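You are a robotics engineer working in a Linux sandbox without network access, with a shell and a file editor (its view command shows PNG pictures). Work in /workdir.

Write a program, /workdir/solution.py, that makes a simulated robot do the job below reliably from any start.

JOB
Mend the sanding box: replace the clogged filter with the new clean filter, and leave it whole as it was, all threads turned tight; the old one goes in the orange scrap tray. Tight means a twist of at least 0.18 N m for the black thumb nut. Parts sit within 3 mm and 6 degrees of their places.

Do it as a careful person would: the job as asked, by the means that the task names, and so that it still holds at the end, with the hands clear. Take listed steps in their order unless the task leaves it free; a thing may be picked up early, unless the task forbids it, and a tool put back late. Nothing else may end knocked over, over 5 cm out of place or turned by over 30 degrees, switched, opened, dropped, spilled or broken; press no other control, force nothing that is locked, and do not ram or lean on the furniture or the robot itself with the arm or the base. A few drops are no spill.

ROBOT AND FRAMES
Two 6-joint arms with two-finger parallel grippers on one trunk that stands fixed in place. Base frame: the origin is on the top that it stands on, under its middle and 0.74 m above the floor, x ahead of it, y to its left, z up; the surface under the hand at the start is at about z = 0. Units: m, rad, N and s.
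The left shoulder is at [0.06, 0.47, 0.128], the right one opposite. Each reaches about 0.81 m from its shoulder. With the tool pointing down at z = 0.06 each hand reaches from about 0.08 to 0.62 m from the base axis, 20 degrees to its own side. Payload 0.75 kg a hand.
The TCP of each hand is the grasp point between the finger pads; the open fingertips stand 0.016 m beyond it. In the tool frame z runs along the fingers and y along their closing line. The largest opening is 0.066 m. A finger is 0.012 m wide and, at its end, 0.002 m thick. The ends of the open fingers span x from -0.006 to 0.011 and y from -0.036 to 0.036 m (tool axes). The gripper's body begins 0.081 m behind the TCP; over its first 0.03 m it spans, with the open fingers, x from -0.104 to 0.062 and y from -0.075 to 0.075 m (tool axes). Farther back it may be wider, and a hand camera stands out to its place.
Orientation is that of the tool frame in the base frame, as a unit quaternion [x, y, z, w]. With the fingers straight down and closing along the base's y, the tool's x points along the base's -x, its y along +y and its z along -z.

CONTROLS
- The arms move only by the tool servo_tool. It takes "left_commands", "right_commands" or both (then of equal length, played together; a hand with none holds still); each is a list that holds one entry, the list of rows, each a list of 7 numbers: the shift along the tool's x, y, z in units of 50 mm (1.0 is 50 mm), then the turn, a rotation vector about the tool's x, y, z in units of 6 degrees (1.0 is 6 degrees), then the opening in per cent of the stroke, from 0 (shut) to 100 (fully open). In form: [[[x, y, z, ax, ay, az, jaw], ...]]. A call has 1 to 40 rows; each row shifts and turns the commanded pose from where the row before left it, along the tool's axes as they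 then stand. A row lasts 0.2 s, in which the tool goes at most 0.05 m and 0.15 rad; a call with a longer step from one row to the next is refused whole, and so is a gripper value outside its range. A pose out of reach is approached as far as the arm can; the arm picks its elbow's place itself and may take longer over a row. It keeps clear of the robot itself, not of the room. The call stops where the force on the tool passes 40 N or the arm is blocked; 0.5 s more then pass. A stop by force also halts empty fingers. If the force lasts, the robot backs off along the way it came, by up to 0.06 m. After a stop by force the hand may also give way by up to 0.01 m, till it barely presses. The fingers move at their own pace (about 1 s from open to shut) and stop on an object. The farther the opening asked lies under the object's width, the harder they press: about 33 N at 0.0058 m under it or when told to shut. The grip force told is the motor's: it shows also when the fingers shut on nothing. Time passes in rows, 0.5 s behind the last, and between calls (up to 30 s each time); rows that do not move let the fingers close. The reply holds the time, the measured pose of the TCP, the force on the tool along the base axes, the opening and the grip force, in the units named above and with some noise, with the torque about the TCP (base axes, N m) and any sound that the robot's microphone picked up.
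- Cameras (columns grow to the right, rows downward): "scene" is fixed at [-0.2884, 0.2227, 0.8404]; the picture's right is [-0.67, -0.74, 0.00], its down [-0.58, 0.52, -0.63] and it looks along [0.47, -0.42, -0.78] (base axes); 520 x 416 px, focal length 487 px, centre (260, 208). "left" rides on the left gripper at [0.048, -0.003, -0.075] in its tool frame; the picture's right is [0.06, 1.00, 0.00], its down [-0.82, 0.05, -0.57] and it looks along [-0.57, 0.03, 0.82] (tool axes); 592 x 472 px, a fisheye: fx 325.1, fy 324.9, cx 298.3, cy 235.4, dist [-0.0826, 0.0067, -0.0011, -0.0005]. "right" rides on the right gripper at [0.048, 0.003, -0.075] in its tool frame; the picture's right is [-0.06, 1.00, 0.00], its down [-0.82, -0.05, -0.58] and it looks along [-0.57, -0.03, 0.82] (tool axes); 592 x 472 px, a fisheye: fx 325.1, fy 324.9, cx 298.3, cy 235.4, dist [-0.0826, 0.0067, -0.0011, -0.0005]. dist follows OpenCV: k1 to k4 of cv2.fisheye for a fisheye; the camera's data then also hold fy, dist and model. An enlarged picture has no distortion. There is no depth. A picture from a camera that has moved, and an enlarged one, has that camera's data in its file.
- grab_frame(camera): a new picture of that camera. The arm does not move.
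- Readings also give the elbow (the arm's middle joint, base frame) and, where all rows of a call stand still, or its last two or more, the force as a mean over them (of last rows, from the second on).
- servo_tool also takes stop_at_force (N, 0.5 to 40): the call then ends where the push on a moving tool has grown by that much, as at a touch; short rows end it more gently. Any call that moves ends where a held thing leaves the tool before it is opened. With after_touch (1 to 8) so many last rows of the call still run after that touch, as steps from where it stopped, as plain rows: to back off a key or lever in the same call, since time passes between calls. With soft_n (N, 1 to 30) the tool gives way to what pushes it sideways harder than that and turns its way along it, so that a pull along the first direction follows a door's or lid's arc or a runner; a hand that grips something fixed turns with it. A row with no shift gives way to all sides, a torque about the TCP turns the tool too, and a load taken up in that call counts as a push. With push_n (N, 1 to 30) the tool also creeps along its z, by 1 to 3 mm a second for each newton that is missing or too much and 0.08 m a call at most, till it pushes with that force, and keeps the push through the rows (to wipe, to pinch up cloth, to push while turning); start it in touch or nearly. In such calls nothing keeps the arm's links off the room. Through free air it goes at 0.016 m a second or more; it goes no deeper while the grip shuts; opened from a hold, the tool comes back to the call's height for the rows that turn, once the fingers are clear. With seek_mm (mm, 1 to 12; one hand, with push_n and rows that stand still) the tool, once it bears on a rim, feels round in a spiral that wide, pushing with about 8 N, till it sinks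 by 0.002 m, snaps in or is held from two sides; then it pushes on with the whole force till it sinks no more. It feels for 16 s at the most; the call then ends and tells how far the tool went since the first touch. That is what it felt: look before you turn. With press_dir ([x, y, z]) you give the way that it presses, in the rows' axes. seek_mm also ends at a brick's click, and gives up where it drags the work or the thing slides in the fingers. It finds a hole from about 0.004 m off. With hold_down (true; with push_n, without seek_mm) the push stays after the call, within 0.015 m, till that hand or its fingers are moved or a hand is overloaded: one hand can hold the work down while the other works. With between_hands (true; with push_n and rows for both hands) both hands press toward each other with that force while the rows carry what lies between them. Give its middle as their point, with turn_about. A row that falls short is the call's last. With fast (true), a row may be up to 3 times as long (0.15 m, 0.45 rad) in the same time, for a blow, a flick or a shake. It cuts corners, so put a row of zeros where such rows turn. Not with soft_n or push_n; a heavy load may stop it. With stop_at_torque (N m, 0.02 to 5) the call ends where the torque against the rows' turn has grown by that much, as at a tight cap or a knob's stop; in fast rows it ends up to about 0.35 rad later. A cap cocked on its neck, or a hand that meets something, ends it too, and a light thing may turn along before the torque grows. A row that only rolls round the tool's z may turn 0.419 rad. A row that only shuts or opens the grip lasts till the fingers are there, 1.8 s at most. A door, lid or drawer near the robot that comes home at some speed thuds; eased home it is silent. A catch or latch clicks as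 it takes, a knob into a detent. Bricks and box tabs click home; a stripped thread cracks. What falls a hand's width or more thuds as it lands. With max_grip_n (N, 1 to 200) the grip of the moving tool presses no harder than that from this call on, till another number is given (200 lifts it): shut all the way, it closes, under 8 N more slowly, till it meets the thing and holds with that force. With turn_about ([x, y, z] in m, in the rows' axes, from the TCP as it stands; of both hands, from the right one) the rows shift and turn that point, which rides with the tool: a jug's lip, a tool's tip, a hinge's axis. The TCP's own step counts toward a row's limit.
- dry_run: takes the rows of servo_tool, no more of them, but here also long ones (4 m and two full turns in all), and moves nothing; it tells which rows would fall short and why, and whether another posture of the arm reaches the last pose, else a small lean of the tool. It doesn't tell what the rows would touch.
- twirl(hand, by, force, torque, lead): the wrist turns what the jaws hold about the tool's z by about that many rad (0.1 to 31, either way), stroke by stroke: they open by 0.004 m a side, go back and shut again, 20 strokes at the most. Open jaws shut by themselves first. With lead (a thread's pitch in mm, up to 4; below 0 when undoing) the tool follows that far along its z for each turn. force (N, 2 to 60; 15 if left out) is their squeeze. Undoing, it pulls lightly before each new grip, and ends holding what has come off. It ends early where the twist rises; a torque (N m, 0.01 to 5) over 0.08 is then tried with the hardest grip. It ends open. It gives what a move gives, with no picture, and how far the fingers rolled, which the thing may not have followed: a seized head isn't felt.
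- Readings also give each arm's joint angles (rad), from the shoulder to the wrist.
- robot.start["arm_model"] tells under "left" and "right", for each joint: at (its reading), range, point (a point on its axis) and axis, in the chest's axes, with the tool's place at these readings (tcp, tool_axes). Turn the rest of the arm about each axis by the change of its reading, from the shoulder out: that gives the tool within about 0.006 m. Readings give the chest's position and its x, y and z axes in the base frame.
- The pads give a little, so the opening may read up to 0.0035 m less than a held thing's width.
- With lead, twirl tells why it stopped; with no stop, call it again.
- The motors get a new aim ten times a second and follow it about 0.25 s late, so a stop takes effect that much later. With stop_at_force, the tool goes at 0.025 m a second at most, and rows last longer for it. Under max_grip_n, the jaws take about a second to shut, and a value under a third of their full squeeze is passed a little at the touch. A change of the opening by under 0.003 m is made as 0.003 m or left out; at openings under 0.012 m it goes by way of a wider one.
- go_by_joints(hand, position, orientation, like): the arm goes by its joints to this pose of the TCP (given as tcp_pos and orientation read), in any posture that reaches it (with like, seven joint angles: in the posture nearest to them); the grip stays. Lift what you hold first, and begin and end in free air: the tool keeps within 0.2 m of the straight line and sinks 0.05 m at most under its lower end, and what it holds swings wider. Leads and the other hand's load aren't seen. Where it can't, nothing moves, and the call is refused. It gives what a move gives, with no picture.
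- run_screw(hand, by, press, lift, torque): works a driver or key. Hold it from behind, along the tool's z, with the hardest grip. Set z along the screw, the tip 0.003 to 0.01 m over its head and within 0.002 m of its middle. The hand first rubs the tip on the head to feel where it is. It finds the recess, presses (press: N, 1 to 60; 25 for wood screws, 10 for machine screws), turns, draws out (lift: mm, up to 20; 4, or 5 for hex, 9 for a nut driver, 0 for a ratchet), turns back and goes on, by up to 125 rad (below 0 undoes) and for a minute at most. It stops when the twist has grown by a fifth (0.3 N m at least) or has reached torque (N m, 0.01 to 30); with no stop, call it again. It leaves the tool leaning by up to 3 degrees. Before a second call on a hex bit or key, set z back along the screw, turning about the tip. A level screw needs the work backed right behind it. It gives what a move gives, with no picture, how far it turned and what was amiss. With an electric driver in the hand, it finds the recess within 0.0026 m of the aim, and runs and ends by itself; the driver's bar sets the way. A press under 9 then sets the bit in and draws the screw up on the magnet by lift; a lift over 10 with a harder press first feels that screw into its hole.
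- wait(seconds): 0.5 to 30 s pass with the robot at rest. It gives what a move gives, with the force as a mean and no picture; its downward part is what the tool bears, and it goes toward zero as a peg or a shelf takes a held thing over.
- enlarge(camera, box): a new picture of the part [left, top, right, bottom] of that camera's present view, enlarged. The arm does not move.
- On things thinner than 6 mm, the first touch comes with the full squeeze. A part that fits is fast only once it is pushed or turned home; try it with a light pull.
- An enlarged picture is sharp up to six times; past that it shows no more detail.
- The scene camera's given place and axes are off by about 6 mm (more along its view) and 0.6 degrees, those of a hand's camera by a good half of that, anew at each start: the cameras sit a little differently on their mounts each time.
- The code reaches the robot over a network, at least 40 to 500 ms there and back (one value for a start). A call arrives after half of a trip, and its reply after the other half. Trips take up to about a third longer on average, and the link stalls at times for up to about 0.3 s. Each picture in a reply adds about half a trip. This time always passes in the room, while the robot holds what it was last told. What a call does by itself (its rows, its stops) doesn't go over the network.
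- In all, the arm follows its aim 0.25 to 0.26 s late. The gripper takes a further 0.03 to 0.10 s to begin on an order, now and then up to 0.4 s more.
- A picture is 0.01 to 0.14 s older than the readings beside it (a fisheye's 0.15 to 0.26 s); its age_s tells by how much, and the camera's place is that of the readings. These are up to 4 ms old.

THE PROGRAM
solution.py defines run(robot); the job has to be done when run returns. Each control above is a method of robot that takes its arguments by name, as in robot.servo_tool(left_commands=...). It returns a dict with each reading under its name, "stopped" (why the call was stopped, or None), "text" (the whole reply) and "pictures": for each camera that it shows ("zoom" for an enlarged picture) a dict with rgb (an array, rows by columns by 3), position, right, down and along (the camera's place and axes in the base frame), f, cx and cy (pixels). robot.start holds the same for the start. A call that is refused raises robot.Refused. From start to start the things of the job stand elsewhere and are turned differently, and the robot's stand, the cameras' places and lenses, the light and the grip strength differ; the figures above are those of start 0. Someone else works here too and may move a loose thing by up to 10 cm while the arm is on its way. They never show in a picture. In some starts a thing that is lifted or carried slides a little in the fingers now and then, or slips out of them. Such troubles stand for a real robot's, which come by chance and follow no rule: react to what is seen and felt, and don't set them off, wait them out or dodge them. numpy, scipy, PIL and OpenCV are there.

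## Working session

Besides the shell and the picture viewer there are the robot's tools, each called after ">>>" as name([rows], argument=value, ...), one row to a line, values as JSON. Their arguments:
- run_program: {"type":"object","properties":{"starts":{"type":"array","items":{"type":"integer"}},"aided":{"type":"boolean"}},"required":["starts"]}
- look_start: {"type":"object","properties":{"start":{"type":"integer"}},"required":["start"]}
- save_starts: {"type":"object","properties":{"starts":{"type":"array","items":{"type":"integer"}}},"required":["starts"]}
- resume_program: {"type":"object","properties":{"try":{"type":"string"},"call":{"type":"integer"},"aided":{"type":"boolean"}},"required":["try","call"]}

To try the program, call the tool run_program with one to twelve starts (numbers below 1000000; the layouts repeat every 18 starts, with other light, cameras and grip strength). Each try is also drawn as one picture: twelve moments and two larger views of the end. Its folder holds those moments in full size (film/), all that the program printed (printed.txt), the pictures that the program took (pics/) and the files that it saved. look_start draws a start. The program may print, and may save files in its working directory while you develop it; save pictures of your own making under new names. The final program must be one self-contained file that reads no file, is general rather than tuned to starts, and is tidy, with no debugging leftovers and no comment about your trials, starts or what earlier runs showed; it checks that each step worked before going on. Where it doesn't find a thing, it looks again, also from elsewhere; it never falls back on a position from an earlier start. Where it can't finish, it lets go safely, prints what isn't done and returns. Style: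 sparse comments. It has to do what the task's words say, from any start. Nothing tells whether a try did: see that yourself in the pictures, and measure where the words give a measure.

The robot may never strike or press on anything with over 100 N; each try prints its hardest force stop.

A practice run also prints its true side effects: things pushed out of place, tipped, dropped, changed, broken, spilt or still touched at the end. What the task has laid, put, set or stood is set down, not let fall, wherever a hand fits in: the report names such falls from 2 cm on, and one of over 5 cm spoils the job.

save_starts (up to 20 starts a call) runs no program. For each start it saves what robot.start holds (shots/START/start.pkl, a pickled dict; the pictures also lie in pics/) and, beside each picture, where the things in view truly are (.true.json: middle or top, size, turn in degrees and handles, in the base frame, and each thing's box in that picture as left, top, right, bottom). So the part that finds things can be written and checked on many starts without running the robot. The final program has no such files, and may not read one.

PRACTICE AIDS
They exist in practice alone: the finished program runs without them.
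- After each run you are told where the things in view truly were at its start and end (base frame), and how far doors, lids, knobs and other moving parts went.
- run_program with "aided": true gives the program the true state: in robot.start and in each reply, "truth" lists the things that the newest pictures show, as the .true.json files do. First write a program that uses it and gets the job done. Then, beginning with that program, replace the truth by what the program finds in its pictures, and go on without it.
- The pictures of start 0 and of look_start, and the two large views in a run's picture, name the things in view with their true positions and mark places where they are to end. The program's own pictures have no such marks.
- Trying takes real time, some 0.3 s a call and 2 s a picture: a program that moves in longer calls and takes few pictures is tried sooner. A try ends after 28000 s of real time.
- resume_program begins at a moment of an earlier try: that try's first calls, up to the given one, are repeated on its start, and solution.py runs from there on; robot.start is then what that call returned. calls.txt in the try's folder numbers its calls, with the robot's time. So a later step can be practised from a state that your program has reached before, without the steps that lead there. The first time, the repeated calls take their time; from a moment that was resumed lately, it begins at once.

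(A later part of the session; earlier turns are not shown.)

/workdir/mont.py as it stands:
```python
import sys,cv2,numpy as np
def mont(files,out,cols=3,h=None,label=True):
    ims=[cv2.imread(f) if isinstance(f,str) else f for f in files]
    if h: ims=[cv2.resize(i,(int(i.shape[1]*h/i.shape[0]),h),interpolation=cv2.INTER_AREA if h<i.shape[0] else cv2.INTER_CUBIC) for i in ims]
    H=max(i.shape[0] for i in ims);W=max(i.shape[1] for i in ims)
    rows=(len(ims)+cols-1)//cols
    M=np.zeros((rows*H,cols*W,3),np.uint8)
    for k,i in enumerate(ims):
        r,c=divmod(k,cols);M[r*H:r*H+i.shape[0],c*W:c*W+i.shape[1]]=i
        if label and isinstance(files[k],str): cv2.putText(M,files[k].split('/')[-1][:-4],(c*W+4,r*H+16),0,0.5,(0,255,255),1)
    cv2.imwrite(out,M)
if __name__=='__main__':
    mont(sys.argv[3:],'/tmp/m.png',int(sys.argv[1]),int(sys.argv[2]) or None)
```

View /tmp/m.png

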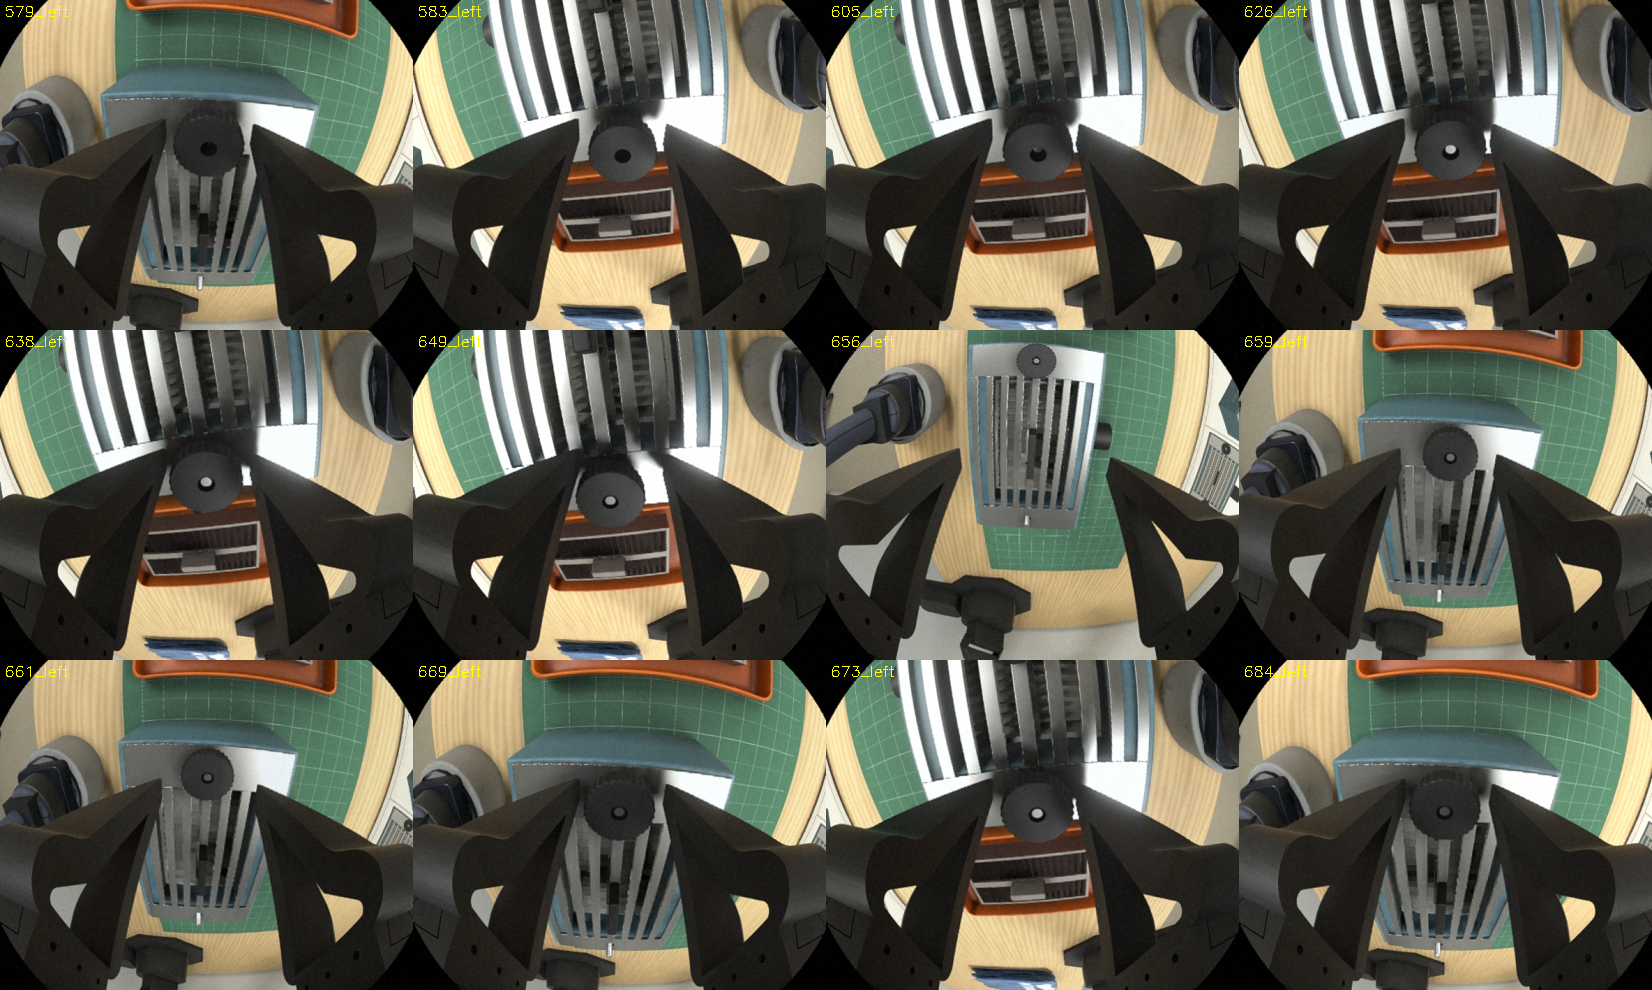

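```bash
cd /workdir && cmp solution.py final_033.py && echo "solution.py is the final build" && python3 -c "print([s % 18 for s in range(3012, 3024)])"
```

```text
solution.py is the final build
[6, 7, 8, 9, 10, 11, 12, 13, 14, 15, 16, 17]
```

>>> run_program(starts=[3012,3013,3014,3015,3016,3017,3018,3019,3020,3021,3022,3023])

```text
start 3012: the program ran to its end; ended at 1364 s after 824 calls; force stops 0; side effects: none; picture: runs/034_start3012/film.png
truly, at the start (base frame, m): clean filter middle [0.098, -0.294, 0.03], turned 144.0 degrees; slatted grille middle [0.16, -0.045, 0.095], turned -90.0 degrees; black thumb nut middle [0.16, 0.033, 0.094], turned -90.0 degrees; black thumb nut middle [0.16, -0.123, 0.094], turned -90.0 degrees; clogged filter middle [0.16, -0.045, 0.062], turned -90.0 degrees; scrap tray top [0.185, 0.155, 0.014], turned -90.0 degrees; sanding box middle [0.175, -0.045, 0.056], turned -90.0 degrees; sanding box leaflet middle [0.494, -0.037, 0.133], turned -98.0 degrees; repair board middle [0.21, -0.045, 0.005], turned -90.0 degrees; orange scrap tray middle [0.185, 0.155, 0.023], turned -90.0 degrees
truly, at the end (base frame, m): clean filter middle [0.162, -0.044, 0.062], turned 90.0 degrees; slatted grille middle [0.161, -0.044, 0.094], turned -90.0 degrees; black thumb nut middle [0.161, 0.035, 0.094], turned -159.0 degrees; black thumb nut middle [0.161, -0.121, 0.094], turned -162.0 degrees; clogged filter middle [0.185, 0.157, 0.034], turned 0.0 degrees; scrap tray top [0.186, 0.156, 0.014], turned -90.0 degrees; orange scrap tray middle [0.186, 0.156, 0.023], turned -90.0 degrees; sanding box middle [0.176, -0.043, 0.056], turned -90.0 degrees; repair board middle [0.211, -0.044, 0.005], turned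 -90.0 degrees; folded blue t-shirt middle [0.31, 0.653, 0.031], turned -89.0 degrees; folded blue t-shirt middle [0.313, 0.657, 0.01], turned -91.0 degrees; sanding box leaflet middle [0.494, -0.037, 0.133], turned -98.0 degrees
Trying again: lost sight of the grille.
The left nut is tight: the wrist reads 0.37 N m.
The right nut is tight: the wrist reads 0.32 N m.
The sanding box is mended.

start 3013: the program ran to its end; ended at 1307 s after 844 calls; force stops 0; side effects: none; picture: runs/034_start3013/film.png
truly, at the start (base frame, m): clean filter middle [0.083, -0.286, 0.03], turned -15.0 degrees; slatted grille middle [0.16, -0.045, 0.095], turned -90.0 degrees; black thumb nut middle [0.16, 0.033, 0.094], turned -90.0 degrees; black thumb nut middle [0.16, -0.123, 0.094], turned -90.0 degrees; clogged filter middle [0.16, -0.045, 0.062], turned -90.0 degrees; scrap tray top [0.185, 0.155, 0.014], turned -90.0 degrees; sanding box middle [0.175, -0.045, 0.056], turned -90.0 degrees; repair board middle [0.21, -0.045, 0.005], turned -90.0 degrees; orange scrap tray middle [0.185, 0.155, 0.023], turned -90.0 degrees; sanding box leaflet middle [0.518, -0.08, 0.133], turned -81.0 degrees
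truly, at the end (base frame, m): clean filter middle [0.161, -0.043, 0.062], turned -90.0 degrees; slatted grille middle [0.16, -0.043, 0.094], turned -90.0 degrees; black thumb nut middle [0.16, 0.034, 0.094], turned -156.0 degrees; black thumb nut middle [0.16, -0.122, 0.094], turned -164.0 degrees; clogged filter middle [0.186, 0.155, 0.034], turned 0.0 degrees; scrap tray top [0.185, 0.156, 0.014], turned -90.0 degrees; orange scrap tray middle [0.185, 0.156, 0.023], turned -90.0 degrees; sanding box middle [0.175, -0.044, 0.056], turned -90.0 degrees; repair board middle [0.21, -0.044, 0.005], turned -90.0 degrees; sanding box leaflet middle [0.518, -0.08, 0.133], turned -81.0 degrees
The left nut is tight: the wrist reads 0.34 N m.
The right nut is tight: the wrist reads 0.37 N m.
The sanding box is mended.

start 3014: the program ran to its end; ended at 1152 s after 743 calls; force stops 0; side effects: none; picture: runs/034_start3014/film.png
truly, at the start (base frame, m): clean filter middle [0.138, -0.323, 0.03], turned -50.0 degrees; slatted grille middle [0.16, -0.045, 0.095], turned -90.0 degrees; black thumb nut middle [0.16, 0.033, 0.094], turned -90.0 degrees; black thumb nut middle [0.16, -0.123, 0.094], turned -90.0 degrees; clogged filter middle [0.16, -0.045, 0.062], turned -90.0 degrees; scrap tray top [0.185, 0.155, 0.014], turned -90.0 degrees; sanding box middle [0.175, -0.045, 0.056], turned -90.0 degrees; sanding box leaflet middle [0.491, 0.037, 0.133], turned -91.0 degrees; repair board middle [0.21, -0.045, 0.005], turned -90.0 degrees; orange scrap tray middle [0.185, 0.155, 0.023], turned -90.0 degrees
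truly, at the end (base frame, m): clean filter middle [0.161, -0.045, 0.062], turned -90.0 degrees; slatted grille middle [0.161, -0.046, 0.094], turned -90.0 degrees; black thumb nut middle [0.161, 0.033, 0.094], turned -156.0 degrees; black thumb nut middle [0.161, -0.123, 0.094], turned -165.0 degrees; clogged filter middle [0.183, 0.154, 0.034], turned -1.0 degrees; scrap tray top [0.185, 0.155, 0.014], turned -90.0 degrees; orange scrap tray middle [0.185, 0.155, 0.023], turned -90.0 degrees; sanding box middle [0.176, -0.045, 0.056], turned -90.0 degrees; repair board middle [0.21, -0.045, 0.005], turned -90.0 degrees; folded blue t-shirt middle [0.31, 0.653, 0.031], turned -89.0 degrees; folded blue t-shirt middle [0.313, 0.657, 0.01], turned -91.0 degrees; sanding box leaflet middle [0.491, 0.037, 0.133], turned -91.0 degrees
The left nut is tight: the wrist reads 0.39 N m.
The right nut is tight: the wrist reads 0.37 N m.
The sanding box is mended.

start 3015: the program ran to its end; ended at 1155 s after 790 calls; force stops 0; side effects: none; picture: runs/034_start3015/film.png
truly, at the start (base frame, m): clean filter middle [0.114, -0.312, 0.03], turned -40.0 degrees; slatted grille middle [0.16, -0.045, 0.095], turned -90.0 degrees; black thumb nut middle [0.16, 0.033, 0.094], turned -90.0 degrees; black thumb nut middle [0.16, -0.123, 0.094], turned -90.0 degrees; clogged filter middle [0.16, -0.045, 0.062], turned -90.0 degrees; scrap tray top [0.185, 0.155, 0.014], turned -90.0 degrees; sanding box leaflet middle [0.526, -0.003, 0.133], turned -99.0 degrees; sanding box middle [0.175, -0.045, 0.056], turned -90.0 degrees; repair board middle [0.21, -0.045, 0.005], turned -90.0 degrees; orange scrap tray middle [0.185, 0.155, 0.023],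 turned -90.0 degrees
truly, at the end (base frame, m): clean filter middle [0.161, -0.045, 0.062], turned -90.0 degrees; slatted grille middle [0.161, -0.045, 0.094], turned -90.0 degrees; black thumb nut middle [0.16, 0.033, 0.094], turned -168.0 degrees; black thumb nut middle [0.16, -0.123, 0.094], turned -161.0 degrees; clogged filter middle [0.183, 0.153, 0.034], turned -1.0 degrees; scrap tray top [0.185, 0.155, 0.014], turned -90.0 degrees; orange scrap tray middle [0.185, 0.155, 0.023], turned -90.0 degrees; sanding box middle [0.175, -0.045, 0.056], turned -90.0 degrees; repair board middle [0.21, -0.045, 0.005], turned -90.0 degrees; folded blue t-shirt middle [0.31, 0.653, 0.031], turned -89.0 degrees; folded blue t-shirt middle [0.313, 0.657, 0.01], turned -91.0 degrees
The left nut is tight: the wrist reads 0.30 N m.
The right nut is tight: the wrist reads 0.35 N m.
The sanding box is mended.

start 3016: the program ran to its end; ended at 1111 s after 769 calls; force stops 0; side effects: none; picture: runs/034_start3016/film.png
truly, at the start (base frame, m): clean filter middle [0.184, -0.269, 0.03], turned -145.0 degrees; slatted grille middle [0.16, -0.045, 0.095], turned -90.0 degrees; black thumb nut middle [0.16, 0.033, 0.094], turned -90.0 degrees; black thumb nut middle [0.16, -0.123, 0.094], turned -90.0 degrees; clogged filter middle [0.16, -0.045, 0.062], turned -90.0 degrees; scrap tray top [0.185, 0.155, 0.014], turned -90.0 degrees; sanding box leaflet middle [0.508, 0.012, 0.133], turned -99.0 degrees; sanding box middle [0.175, -0.045, 0.056], turned -90.0 degrees; repair board middle [0.21, -0.045, 0.005], turned -90.0 degrees; orange scrap tray middle [0.185, 0.155, 0.023], turned -90.0 degrees
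truly, at the end (base frame, m): clean filter middle [0.16, -0.045, 0.062], turned -90.0 degrees; slatted grille middle [0.161, -0.046, 0.094], turned -90.0 degrees; black thumb nut middle [0.161, 0.032, 0.094], turned -163.0 degrees; black thumb nut middle [0.16, -0.124, 0.094], turned -153.0 degrees; clogged filter middle [0.184, 0.155, 0.034], turned 0.0 degrees; scrap tray top [0.185, 0.154, 0.014], turned -90.0 degrees; orange scrap tray middle [0.185, 0.154, 0.023], turned -90.0 degrees; sanding box middle [0.175, -0.046, 0.056], turned -90.0 degrees; repair board middle [0.21, -0.045, 0.005], turned -90.0 degrees; sanding box leaflet middle [0.508, 0.012, 0.133], turned -99.0 degrees
The left nut is tight: the wrist reads 0.37 N m.
The right nut is tight: the wrist reads 0.38 N m.
The sanding box is mended.

start 3017: the program ran to its end; ended at 1403 s after 742 calls; force stops 0; side effects: none; picture: runs/034_start3017/film.png
truly, at the start (base frame, m): clean filter middle [0.126, -0.231, 0.03], turned 24.0 degrees; slatted grille middle [0.16, -0.045, 0.095], turned -90.0 degrees; black thumb nut middle [0.16, 0.033, 0.094], turned -90.0 degrees; black thumb nut middle [0.16, -0.123, 0.094], turned -90.0 degrees; clogged filter middle [0.16, -0.045, 0.062], turned -90.0 degrees; scrap tray top [0.185, 0.155, 0.014], turned -90.0 degrees; sanding box leaflet middle [0.496, -0.017, 0.133], turned -92.0 degrees; sanding box middle [0.175, -0.045, 0.056], turned -90.0 degrees; repair board middle [0.21, -0.045, 0.005], turned -90.0 degrees; orange scrap tray middle [0.185, 0.155, 0.023], turned -90.0 degrees
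truly, at the end (base frame, m): clean filter middle [0.16, -0.045, 0.062], turned 90.0 degrees; slatted grille middle [0.16, -0.045, 0.094], turned -90.0 degrees; black thumb nut middle [0.161, 0.033, 0.094], turned -157.0 degrees; black thumb nut middle [0.16, -0.123, 0.094], turned -168.0 degrees; clogged filter middle [0.187, 0.155, 0.034], turned 0.0 degrees; scrap tray top [0.185, 0.155, 0.014], turned -90.0 degrees; orange scrap tray middle [0.185, 0.155, 0.023], turned -90.0 degrees; sanding box middle [0.175, -0.045, 0.056], turned -90.0 degrees; repair board middle [0.21, -0.045, 0.005], turned -90.0 degrees; folded blue t-shirt middle [0.31, 0.653, 0.031], turned -89.0 degrees; folded blue t-shirt middle [0.313, 0.657, 0.01], turned -91.0 degrees; sanding box leaflet middle [0.496, -0.017, 0.133], turned -92.0 degrees
The left nut is tight: the wrist reads 0.37 N m.
The right nut is tight: the wrist reads 0.39 N m.
The sanding box is mended.

start 3018: the program ran to its end; ended at 1092 s after 758 calls; force stops 0; side effects: none; picture: runs/034_start3018/film.png
truly, at the start (base frame, m): clean filter middle [0.081, -0.206, 0.03], turned 166.0 degrees; slatted grille middle [0.16, -0.045, 0.095], turned -90.0 degrees; black thumb nut middle [0.16, 0.033, 0.094], turned -90.0 degrees; black thumb nut middle [0.16, -0.123, 0.094], turned -90.0 degrees; clogged filter middle [0.16, -0.045, 0.062], turned -90.0 degrees; scrap tray top [0.185, 0.155, 0.014], turned -90.0 degrees; sanding box leaflet middle [0.499, -0.078, 0.133], turned -97.0 degrees; sanding box middle [0.175, -0.045, 0.056], turned -90.0 degrees; repair board middle [0.21, -0.045, 0.005], turned -90.0 degrees; orange scrap tray middle [0.185, 0.155, 0.023], turned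 -90.0 degrees
truly, at the end (base frame, m): clean filter middle [0.16, -0.044, 0.062], turned 90.0 degrees; slatted grille middle [0.16, -0.045, 0.094], turned -90.0 degrees; black thumb nut middle [0.16, 0.033, 0.094], turned -166.0 degrees; black thumb nut middle [0.16, -0.123, 0.094], turned -161.0 degrees; clogged filter middle [0.184, 0.154, 0.034], turned -1.0 degrees; scrap tray top [0.185, 0.155, 0.014], turned -90.0 degrees; orange scrap tray middle [0.185, 0.155, 0.023], turned -90.0 degrees; sanding box middle [0.175, -0.044, 0.056], turned -90.0 degrees; repair board middle [0.21, -0.045, 0.005], turned -90.0 degrees; folded blue t-shirt middle [0.31, 0.653, 0.031], turned -89.0 degrees; sanding box leaflet middle [0.499, -0.078, 0.133], turned -97.0 degrees; folded blue t-shirt middle [0.313, 0.657, 0.01], turned -91.0 degrees
The left nut is tight: the wrist reads 0.37 N m.
The right nut is tight: the wrist reads 0.37 N m.
The sanding box is mended.

start 3019: the program ran to its end; ended at 1056 s after 731 calls; force stops 0; side effects: none; picture: runs/034_start3019/film.png
truly, at the start (base frame, m): clean filter middle [0.077, -0.198, 0.029], turned -26.0 degrees; slatted grille middle [0.16, 0.005, 0.095], turned -90.0 degrees; black thumb nut middle [0.16, 0.083, 0.094], turned -90.0 degrees; black thumb nut middle [0.16, -0.073, 0.094], turned -90.0 degrees; clogged filter middle [0.16, 0.005, 0.062], turned -90.0 degrees; scrap tray top [0.185, 0.205, 0.014], turned -90.0 degrees; orange scrap tray middle [0.185, 0.205, 0.023], turned -90.0 degrees; sanding box middle [0.175, 0.005, 0.056], turned -90.0 degrees; sanding box leaflet middle [0.502, -0.101, 0.133], turned -79.0 degrees; repair board middle [0.21, 0.005,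 0.005], turned -90.0 degrees
truly, at the end (base frame, m): clean filter middle [0.161, 0.006, 0.062], turned -90.0 degrees; slatted grille middle [0.16, 0.005, 0.094], turned -90.0 degrees; black thumb nut middle [0.16, 0.084, 0.094], turned -162.0 degrees; black thumb nut middle [0.16, -0.072, 0.094], turned -159.0 degrees; clogged filter middle [0.182, 0.201, 0.034], turned -1.0 degrees; scrap tray top [0.185, 0.205, 0.014], turned -90.0 degrees; orange scrap tray middle [0.185, 0.205, 0.023], turned -90.0 degrees; sanding box leaflet middle [0.502, -0.101, 0.133], turned -79.0 degrees; sanding box middle [0.175, 0.006, 0.056], turned -90.0 degrees; repair board middle [0.21, 0.005, 0.005], turned -90.0 degrees
The left nut is tight: the wrist reads 0.33 N m.
The right nut is tight: the wrist reads 0.44 N m.
The sanding box is mended.

start 3020: the program ran to its end; ended at 1055 s after 767 calls; force stops 0; side effects: none; picture: runs/034_start3020/film.png
truly, at the start (base frame, m): clean filter middle [0.199, -0.305, 0.03], turned -78.0 degrees; slatted grille middle [0.16, -0.045, 0.095], turned -90.0 degrees; black thumb nut middle [0.16, 0.033, 0.094], turned -90.0 degrees; black thumb nut middle [0.16, -0.123, 0.094], turned -90.0 degrees; clogged filter middle [0.16, -0.045, 0.062], turned -90.0 degrees; scrap tray top [0.185, 0.155, 0.014], turned -90.0 degrees; sanding box middle [0.175, -0.045, 0.056], turned -90.0 degrees; repair board middle [0.21, -0.045, 0.005], turned -90.0 degrees; sanding box leaflet middle [0.512, -0.023, 0.133], turned -83.0 degrees; orange scrap tray middle [0.185, 0.155, 0.023], turned -90.0 degrees
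truly, at the end (base frame, m): clean filter middle [0.161, -0.047, 0.062], turned -90.0 degrees; slatted grille middle [0.16, -0.047, 0.094], turned -90.0 degrees; black thumb nut middle [0.16, 0.031, 0.094], turned -163.0 degrees; black thumb nut middle [0.16, -0.125, 0.094], turned -178.0 degrees; clogged filter middle [0.187, 0.153, 0.034], turned 0.0 degrees; scrap tray top [0.185, 0.154, 0.014], turned -90.0 degrees; orange scrap tray middle [0.185, 0.154, 0.023], turned -90.0 degrees; sanding box middle [0.175, -0.047, 0.056], turned -90.0 degrees; repair board middle [0.21, -0.046, 0.005], turned -90.0 degrees; sanding box leaflet middle [0.512, -0.023, 0.133], turned -83.0 degrees
The left nut is tight: the wrist reads 0.38 N m.
The right nut is tight: the wrist reads 0.39 N m.
The sanding box is mended.

start 3021: the program ran to its end; ended at 1211 s after 736 calls; force stops 0; side effects: none; picture: runs/034_start3021/film.png
truly, at the start (base frame, m): clean filter middle [0.196, -0.301, 0.03], turned -175.0 degrees; slatted grille middle [0.16, -0.045, 0.095], turned -90.0 degrees; black thumb nut middle [0.16, 0.033, 0.094], turned -90.0 degrees; black thumb nut middle [0.16, -0.123, 0.094], turned -90.0 degrees; clogged filter middle [0.16, -0.045, 0.062], turned -90.0 degrees; scrap tray top [0.185, 0.155, 0.014], turned -90.0 degrees; sanding box leaflet middle [0.524, -0.146, 0.133], turned -98.0 degrees; sanding box middle [0.175, -0.045, 0.056], turned -90.0 degrees; repair board middle [0.21, -0.045, 0.005], turned -90.0 degrees; orange scrap tray middle [0.185, 0.155, 0.023], turned -90.0 degrees
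truly, at the end (base frame, m): clean filter middle [0.161, -0.045, 0.062], turned -90.0 degrees; slatted grille middle [0.161, -0.044, 0.094], turned -90.0 degrees; black thumb nut middle [0.161, 0.034, 0.094], turned -159.0 degrees; black thumb nut middle [0.161, -0.122, 0.094], turned -158.0 degrees; clogged filter middle [0.185, 0.157, 0.034], turned 0.0 degrees; scrap tray top [0.186, 0.155, 0.014], turned -90.0 degrees; orange scrap tray middle [0.186, 0.155, 0.023], turned -90.0 degrees; sanding box middle [0.176, -0.044, 0.056], turned -90.0 degrees; repair board middle [0.21, -0.044, 0.005], turned -90.0 degrees; sanding box leaflet middle [0.524, -0.146, 0.133], turned -98.0 degrees; folded blue t-shirt middle [0.31, 0.653, 0.031], turned -89.0 degrees; folded blue t-shirt middle [0.313, 0.657, 0.01], turned -91.0 degrees
The left nut is tight: the wrist reads 0.36 N m.
The right nut is tight: the wrist reads 0.36 N m.
The sanding box is mended.

start 3022: the program ran to its end; ended at 1065 s after 754 calls; force stops 0; side effects: none; picture: runs/034_start3022/film.png
truly, at the start (base frame, m): clean filter middle [0.167, -0.268, 0.03], turned -44.0 degrees; slatted grille middle [0.16, -0.045, 0.095], turned -90.0 degrees; black thumb nut middle [0.16, 0.033, 0.094], turned -90.0 degrees; black thumb nut middle [0.16, -0.123, 0.094], turned -90.0 degrees; clogged filter middle [0.16, -0.045, 0.062], turned -90.0 degrees; scrap tray top [0.185, 0.155, 0.014], turned -90.0 degrees; sanding box leaflet middle [0.474, -0.086, 0.133], turned -92.0 degrees; orange scrap tray middle [0.185, 0.155, 0.023], turned -90.0 degrees; sanding box middle [0.175, -0.045, 0.056], turned -90.0 degrees; repair board middle [0.21, -0.045, 0.005],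 turned -90.0 degrees
truly, at the end (base frame, m): clean filter middle [0.16, -0.044, 0.062], turned -90.0 degrees; slatted grille middle [0.159, -0.044, 0.094], turned -90.0 degrees; black thumb nut middle [0.16, 0.034, 0.094], turned -168.0 degrees; black thumb nut middle [0.16, -0.122, 0.094], turned -153.0 degrees; clogged filter middle [0.186, 0.154, 0.034], turned 0.0 degrees; scrap tray top [0.185, 0.156, 0.014], turned -90.0 degrees; orange scrap tray middle [0.185, 0.156, 0.023], turned -90.0 degrees; sanding box middle [0.175, -0.044, 0.056], turned -90.0 degrees; sanding box leaflet middle [0.474, -0.086, 0.133], turned -92.0 degrees; repair board middle [0.21, -0.044, 0.005], turned -90.0 degrees
Trying again: the right nut slipped out of the fingers.
The left nut is tight: the wrist reads 0.37 N m.
The right nut is tight: the wrist reads 0.34 N m.
The sanding box is mended.

start 3023: the program ran to its end; ended at 1173 s after 785 calls; force stops 0; side effects: none; picture: runs/034_start3023/film.png
truly, at the start (base frame, m): clean filter middle [0.106, -0.297, 0.03], turned 138.0 degrees; slatted grille middle [0.16, -0.045, 0.095], turned -90.0 degrees; black thumb nut middle [0.16, 0.033, 0.094], turned -90.0 degrees; black thumb nut middle [0.16, -0.123, 0.094], turned -90.0 degrees; clogged filter middle [0.16, -0.045, 0.062], turned -90.0 degrees; scrap tray top [0.185, 0.155, 0.014], turned -90.0 degrees; sanding box middle [0.175, -0.045, 0.056], turned -90.0 degrees; repair board middle [0.21, -0.045, 0.005], turned -90.0 degrees; sanding box leaflet middle [0.513, 0.043, 0.133], turned -81.0 degrees; orange scrap tray middle [0.185, 0.155, 0.023], turned -90.0 degrees
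truly, at the end (base frame, m): clean filter middle [0.161, -0.044, 0.062], turned 90.0 degrees; slatted grille middle [0.161, -0.044, 0.094], turned -90.0 degrees; black thumb nut middle [0.16, 0.033, 0.094], turned -155.0 degrees; black thumb nut middle [0.161, -0.123, 0.094], turned -175.0 degrees; clogged filter middle [0.187, 0.154, 0.034], turned 1.0 degrees; scrap tray top [0.185, 0.155, 0.014], turned -90.0 degrees; orange scrap tray middle [0.185, 0.155, 0.023], turned -90.0 degrees; sanding box middle [0.176, -0.045, 0.056], turned -90.0 degrees; repair board middle [0.21, -0.045, 0.005], turned -90.0 degrees; sanding box leaflet middle [0.513, 0.043, 0.133], turned -81.0 degrees
The left nut is tight: the wrist reads 0.33 N m.
The right nut is tight: the wrist reads 0.33 N m.
The sanding box is mended.
```

```bash
cd /workdir && cmp solution.py final_033.py && python3 -m py_compile solution.py && echo "final build in place" && grep -cE "note\(|DEV|truth|open\(|pickle|#dev" solution.py; grep -H "Trying\|Seating\|Stopping\|Not done" runs/03[34]_start*/printed.txt | sed 's/runs\///; s/\/printed.txt//'; echo "tries with a retry: $(grep -l Trying runs/03[34]_start*/printed.txt | wc -l)"; grep -ho "reads [0-9.]*" runs/03[34]_start*/printed.txt | sort | sed -n '1p;$p'; mkdir -p /tmp/ends && for d in runs/03[34]_start*; do cp $d/film/11_*.png /tmp/ends/${d##*start}.png; done; python3 mont.py 6 260 /tmp/ends/*.png
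```

```text
final build in place
0
033_start2011:Trying again: the left nut slipped out of the fingers.
033_start2011:Trying again: the grille slipped out of the fingers.
033_start2012:Trying again: the fingers missed the left nut.
033_start2017:Trying again: the fingers missed the left nut.
033_start2019:Trying again: the stud is not between the left fingers.
033_start2021:Trying again: lost sight of the right nut.
034_start3012:Trying again: lost sight of the grille.
034_start3022:Trying again: the right nut slipped out of the fingers.
tries with a retry: 7
reads 0.30
reads 0.44
```

View /tmp/m.png

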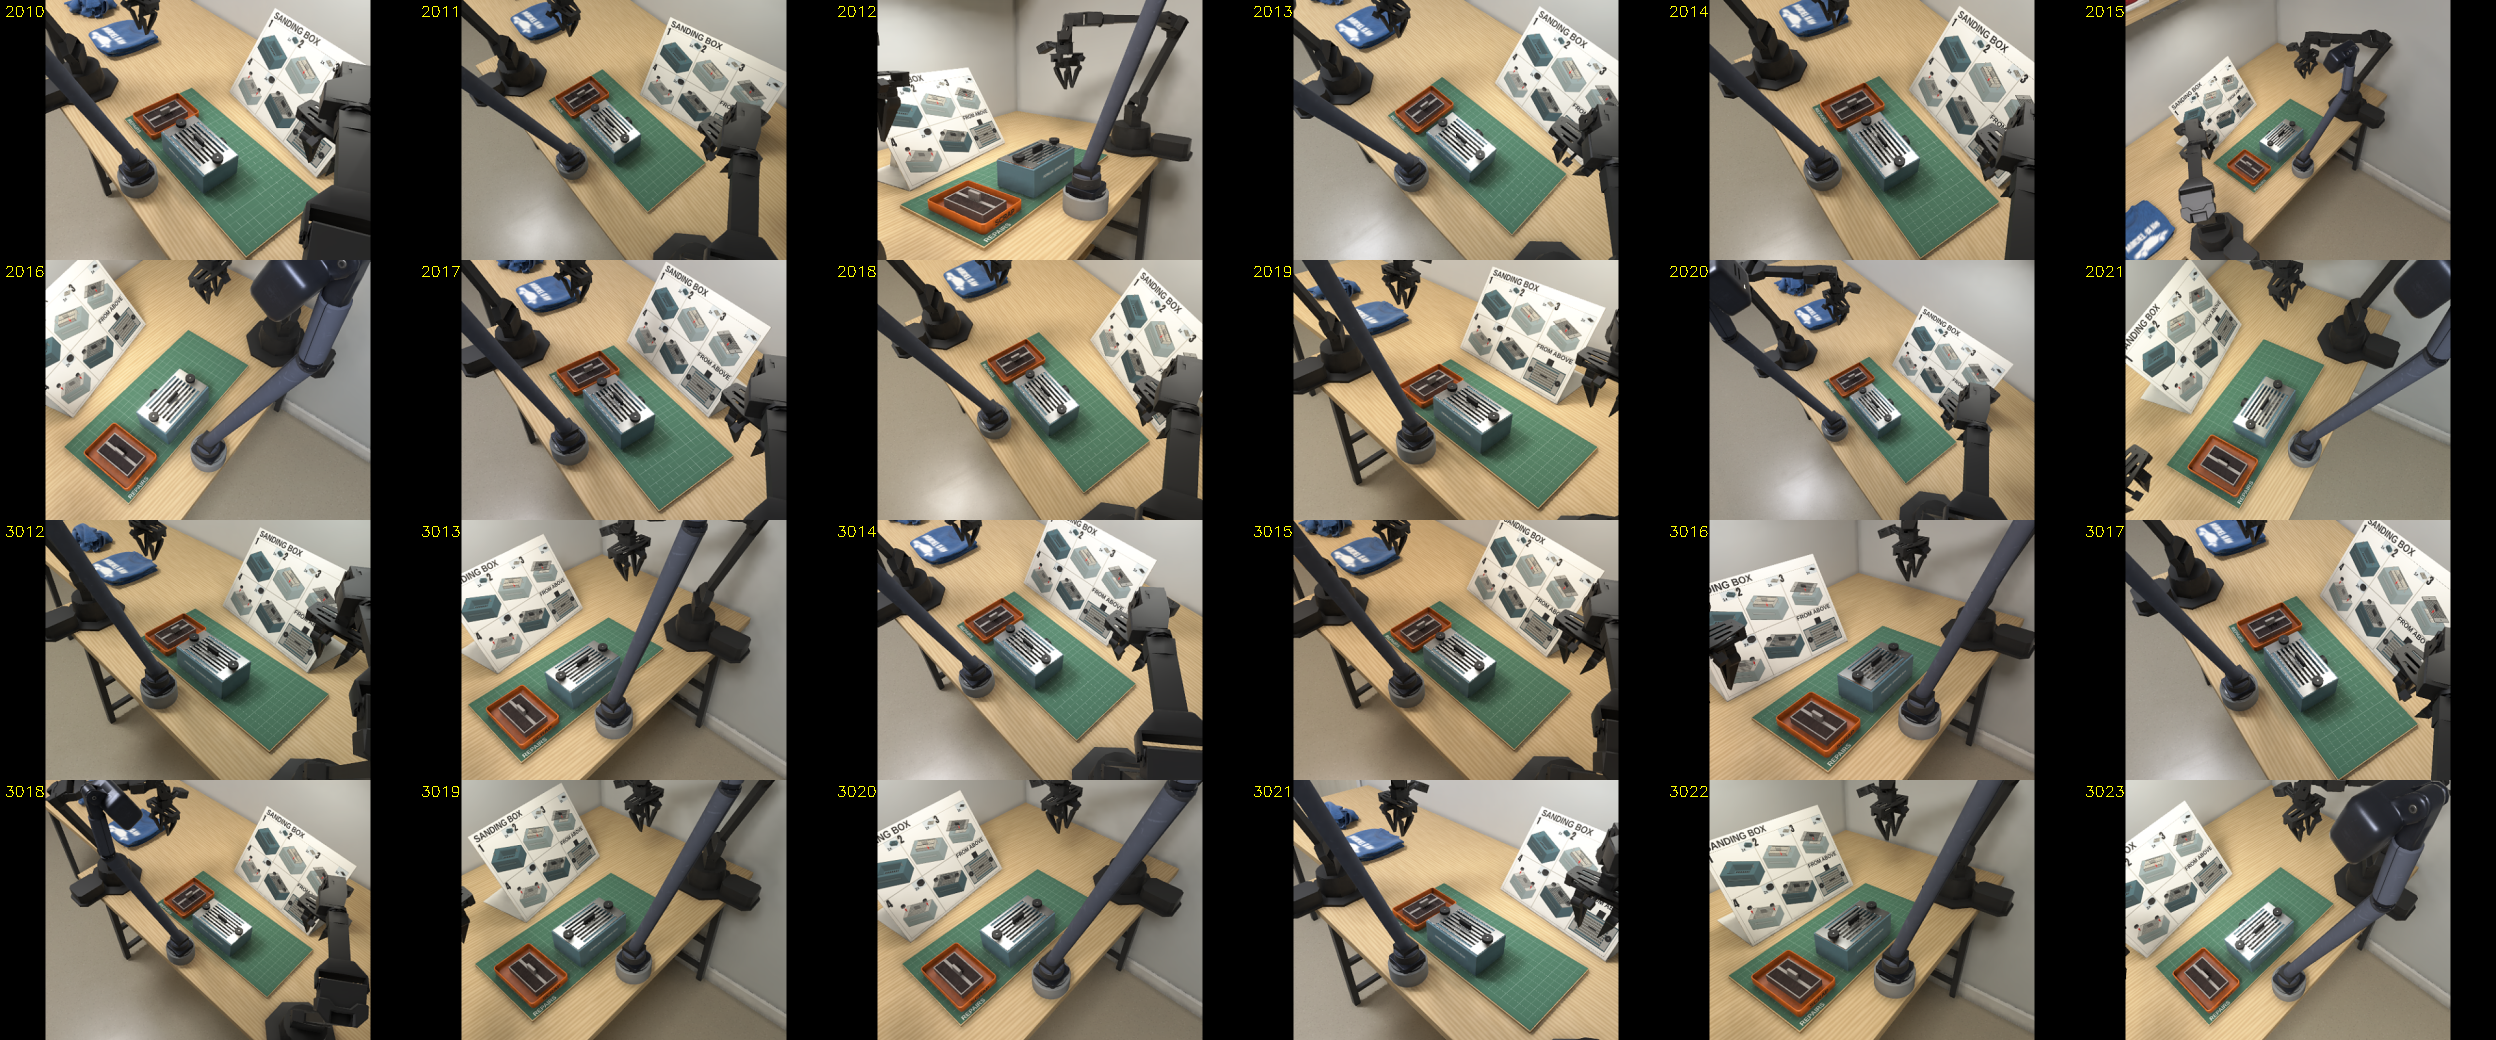

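```bash
cd /workdir && cmp solution.py final_033.py && echo same && python3 -m py_compile solution.py && echo compiles && wc -l solution.py && grep -nE "open\(|truth|pickle|imwrite|np\.save|np\.load" solution.py | head
```

```text
same
compiles
1479 solution.py
```

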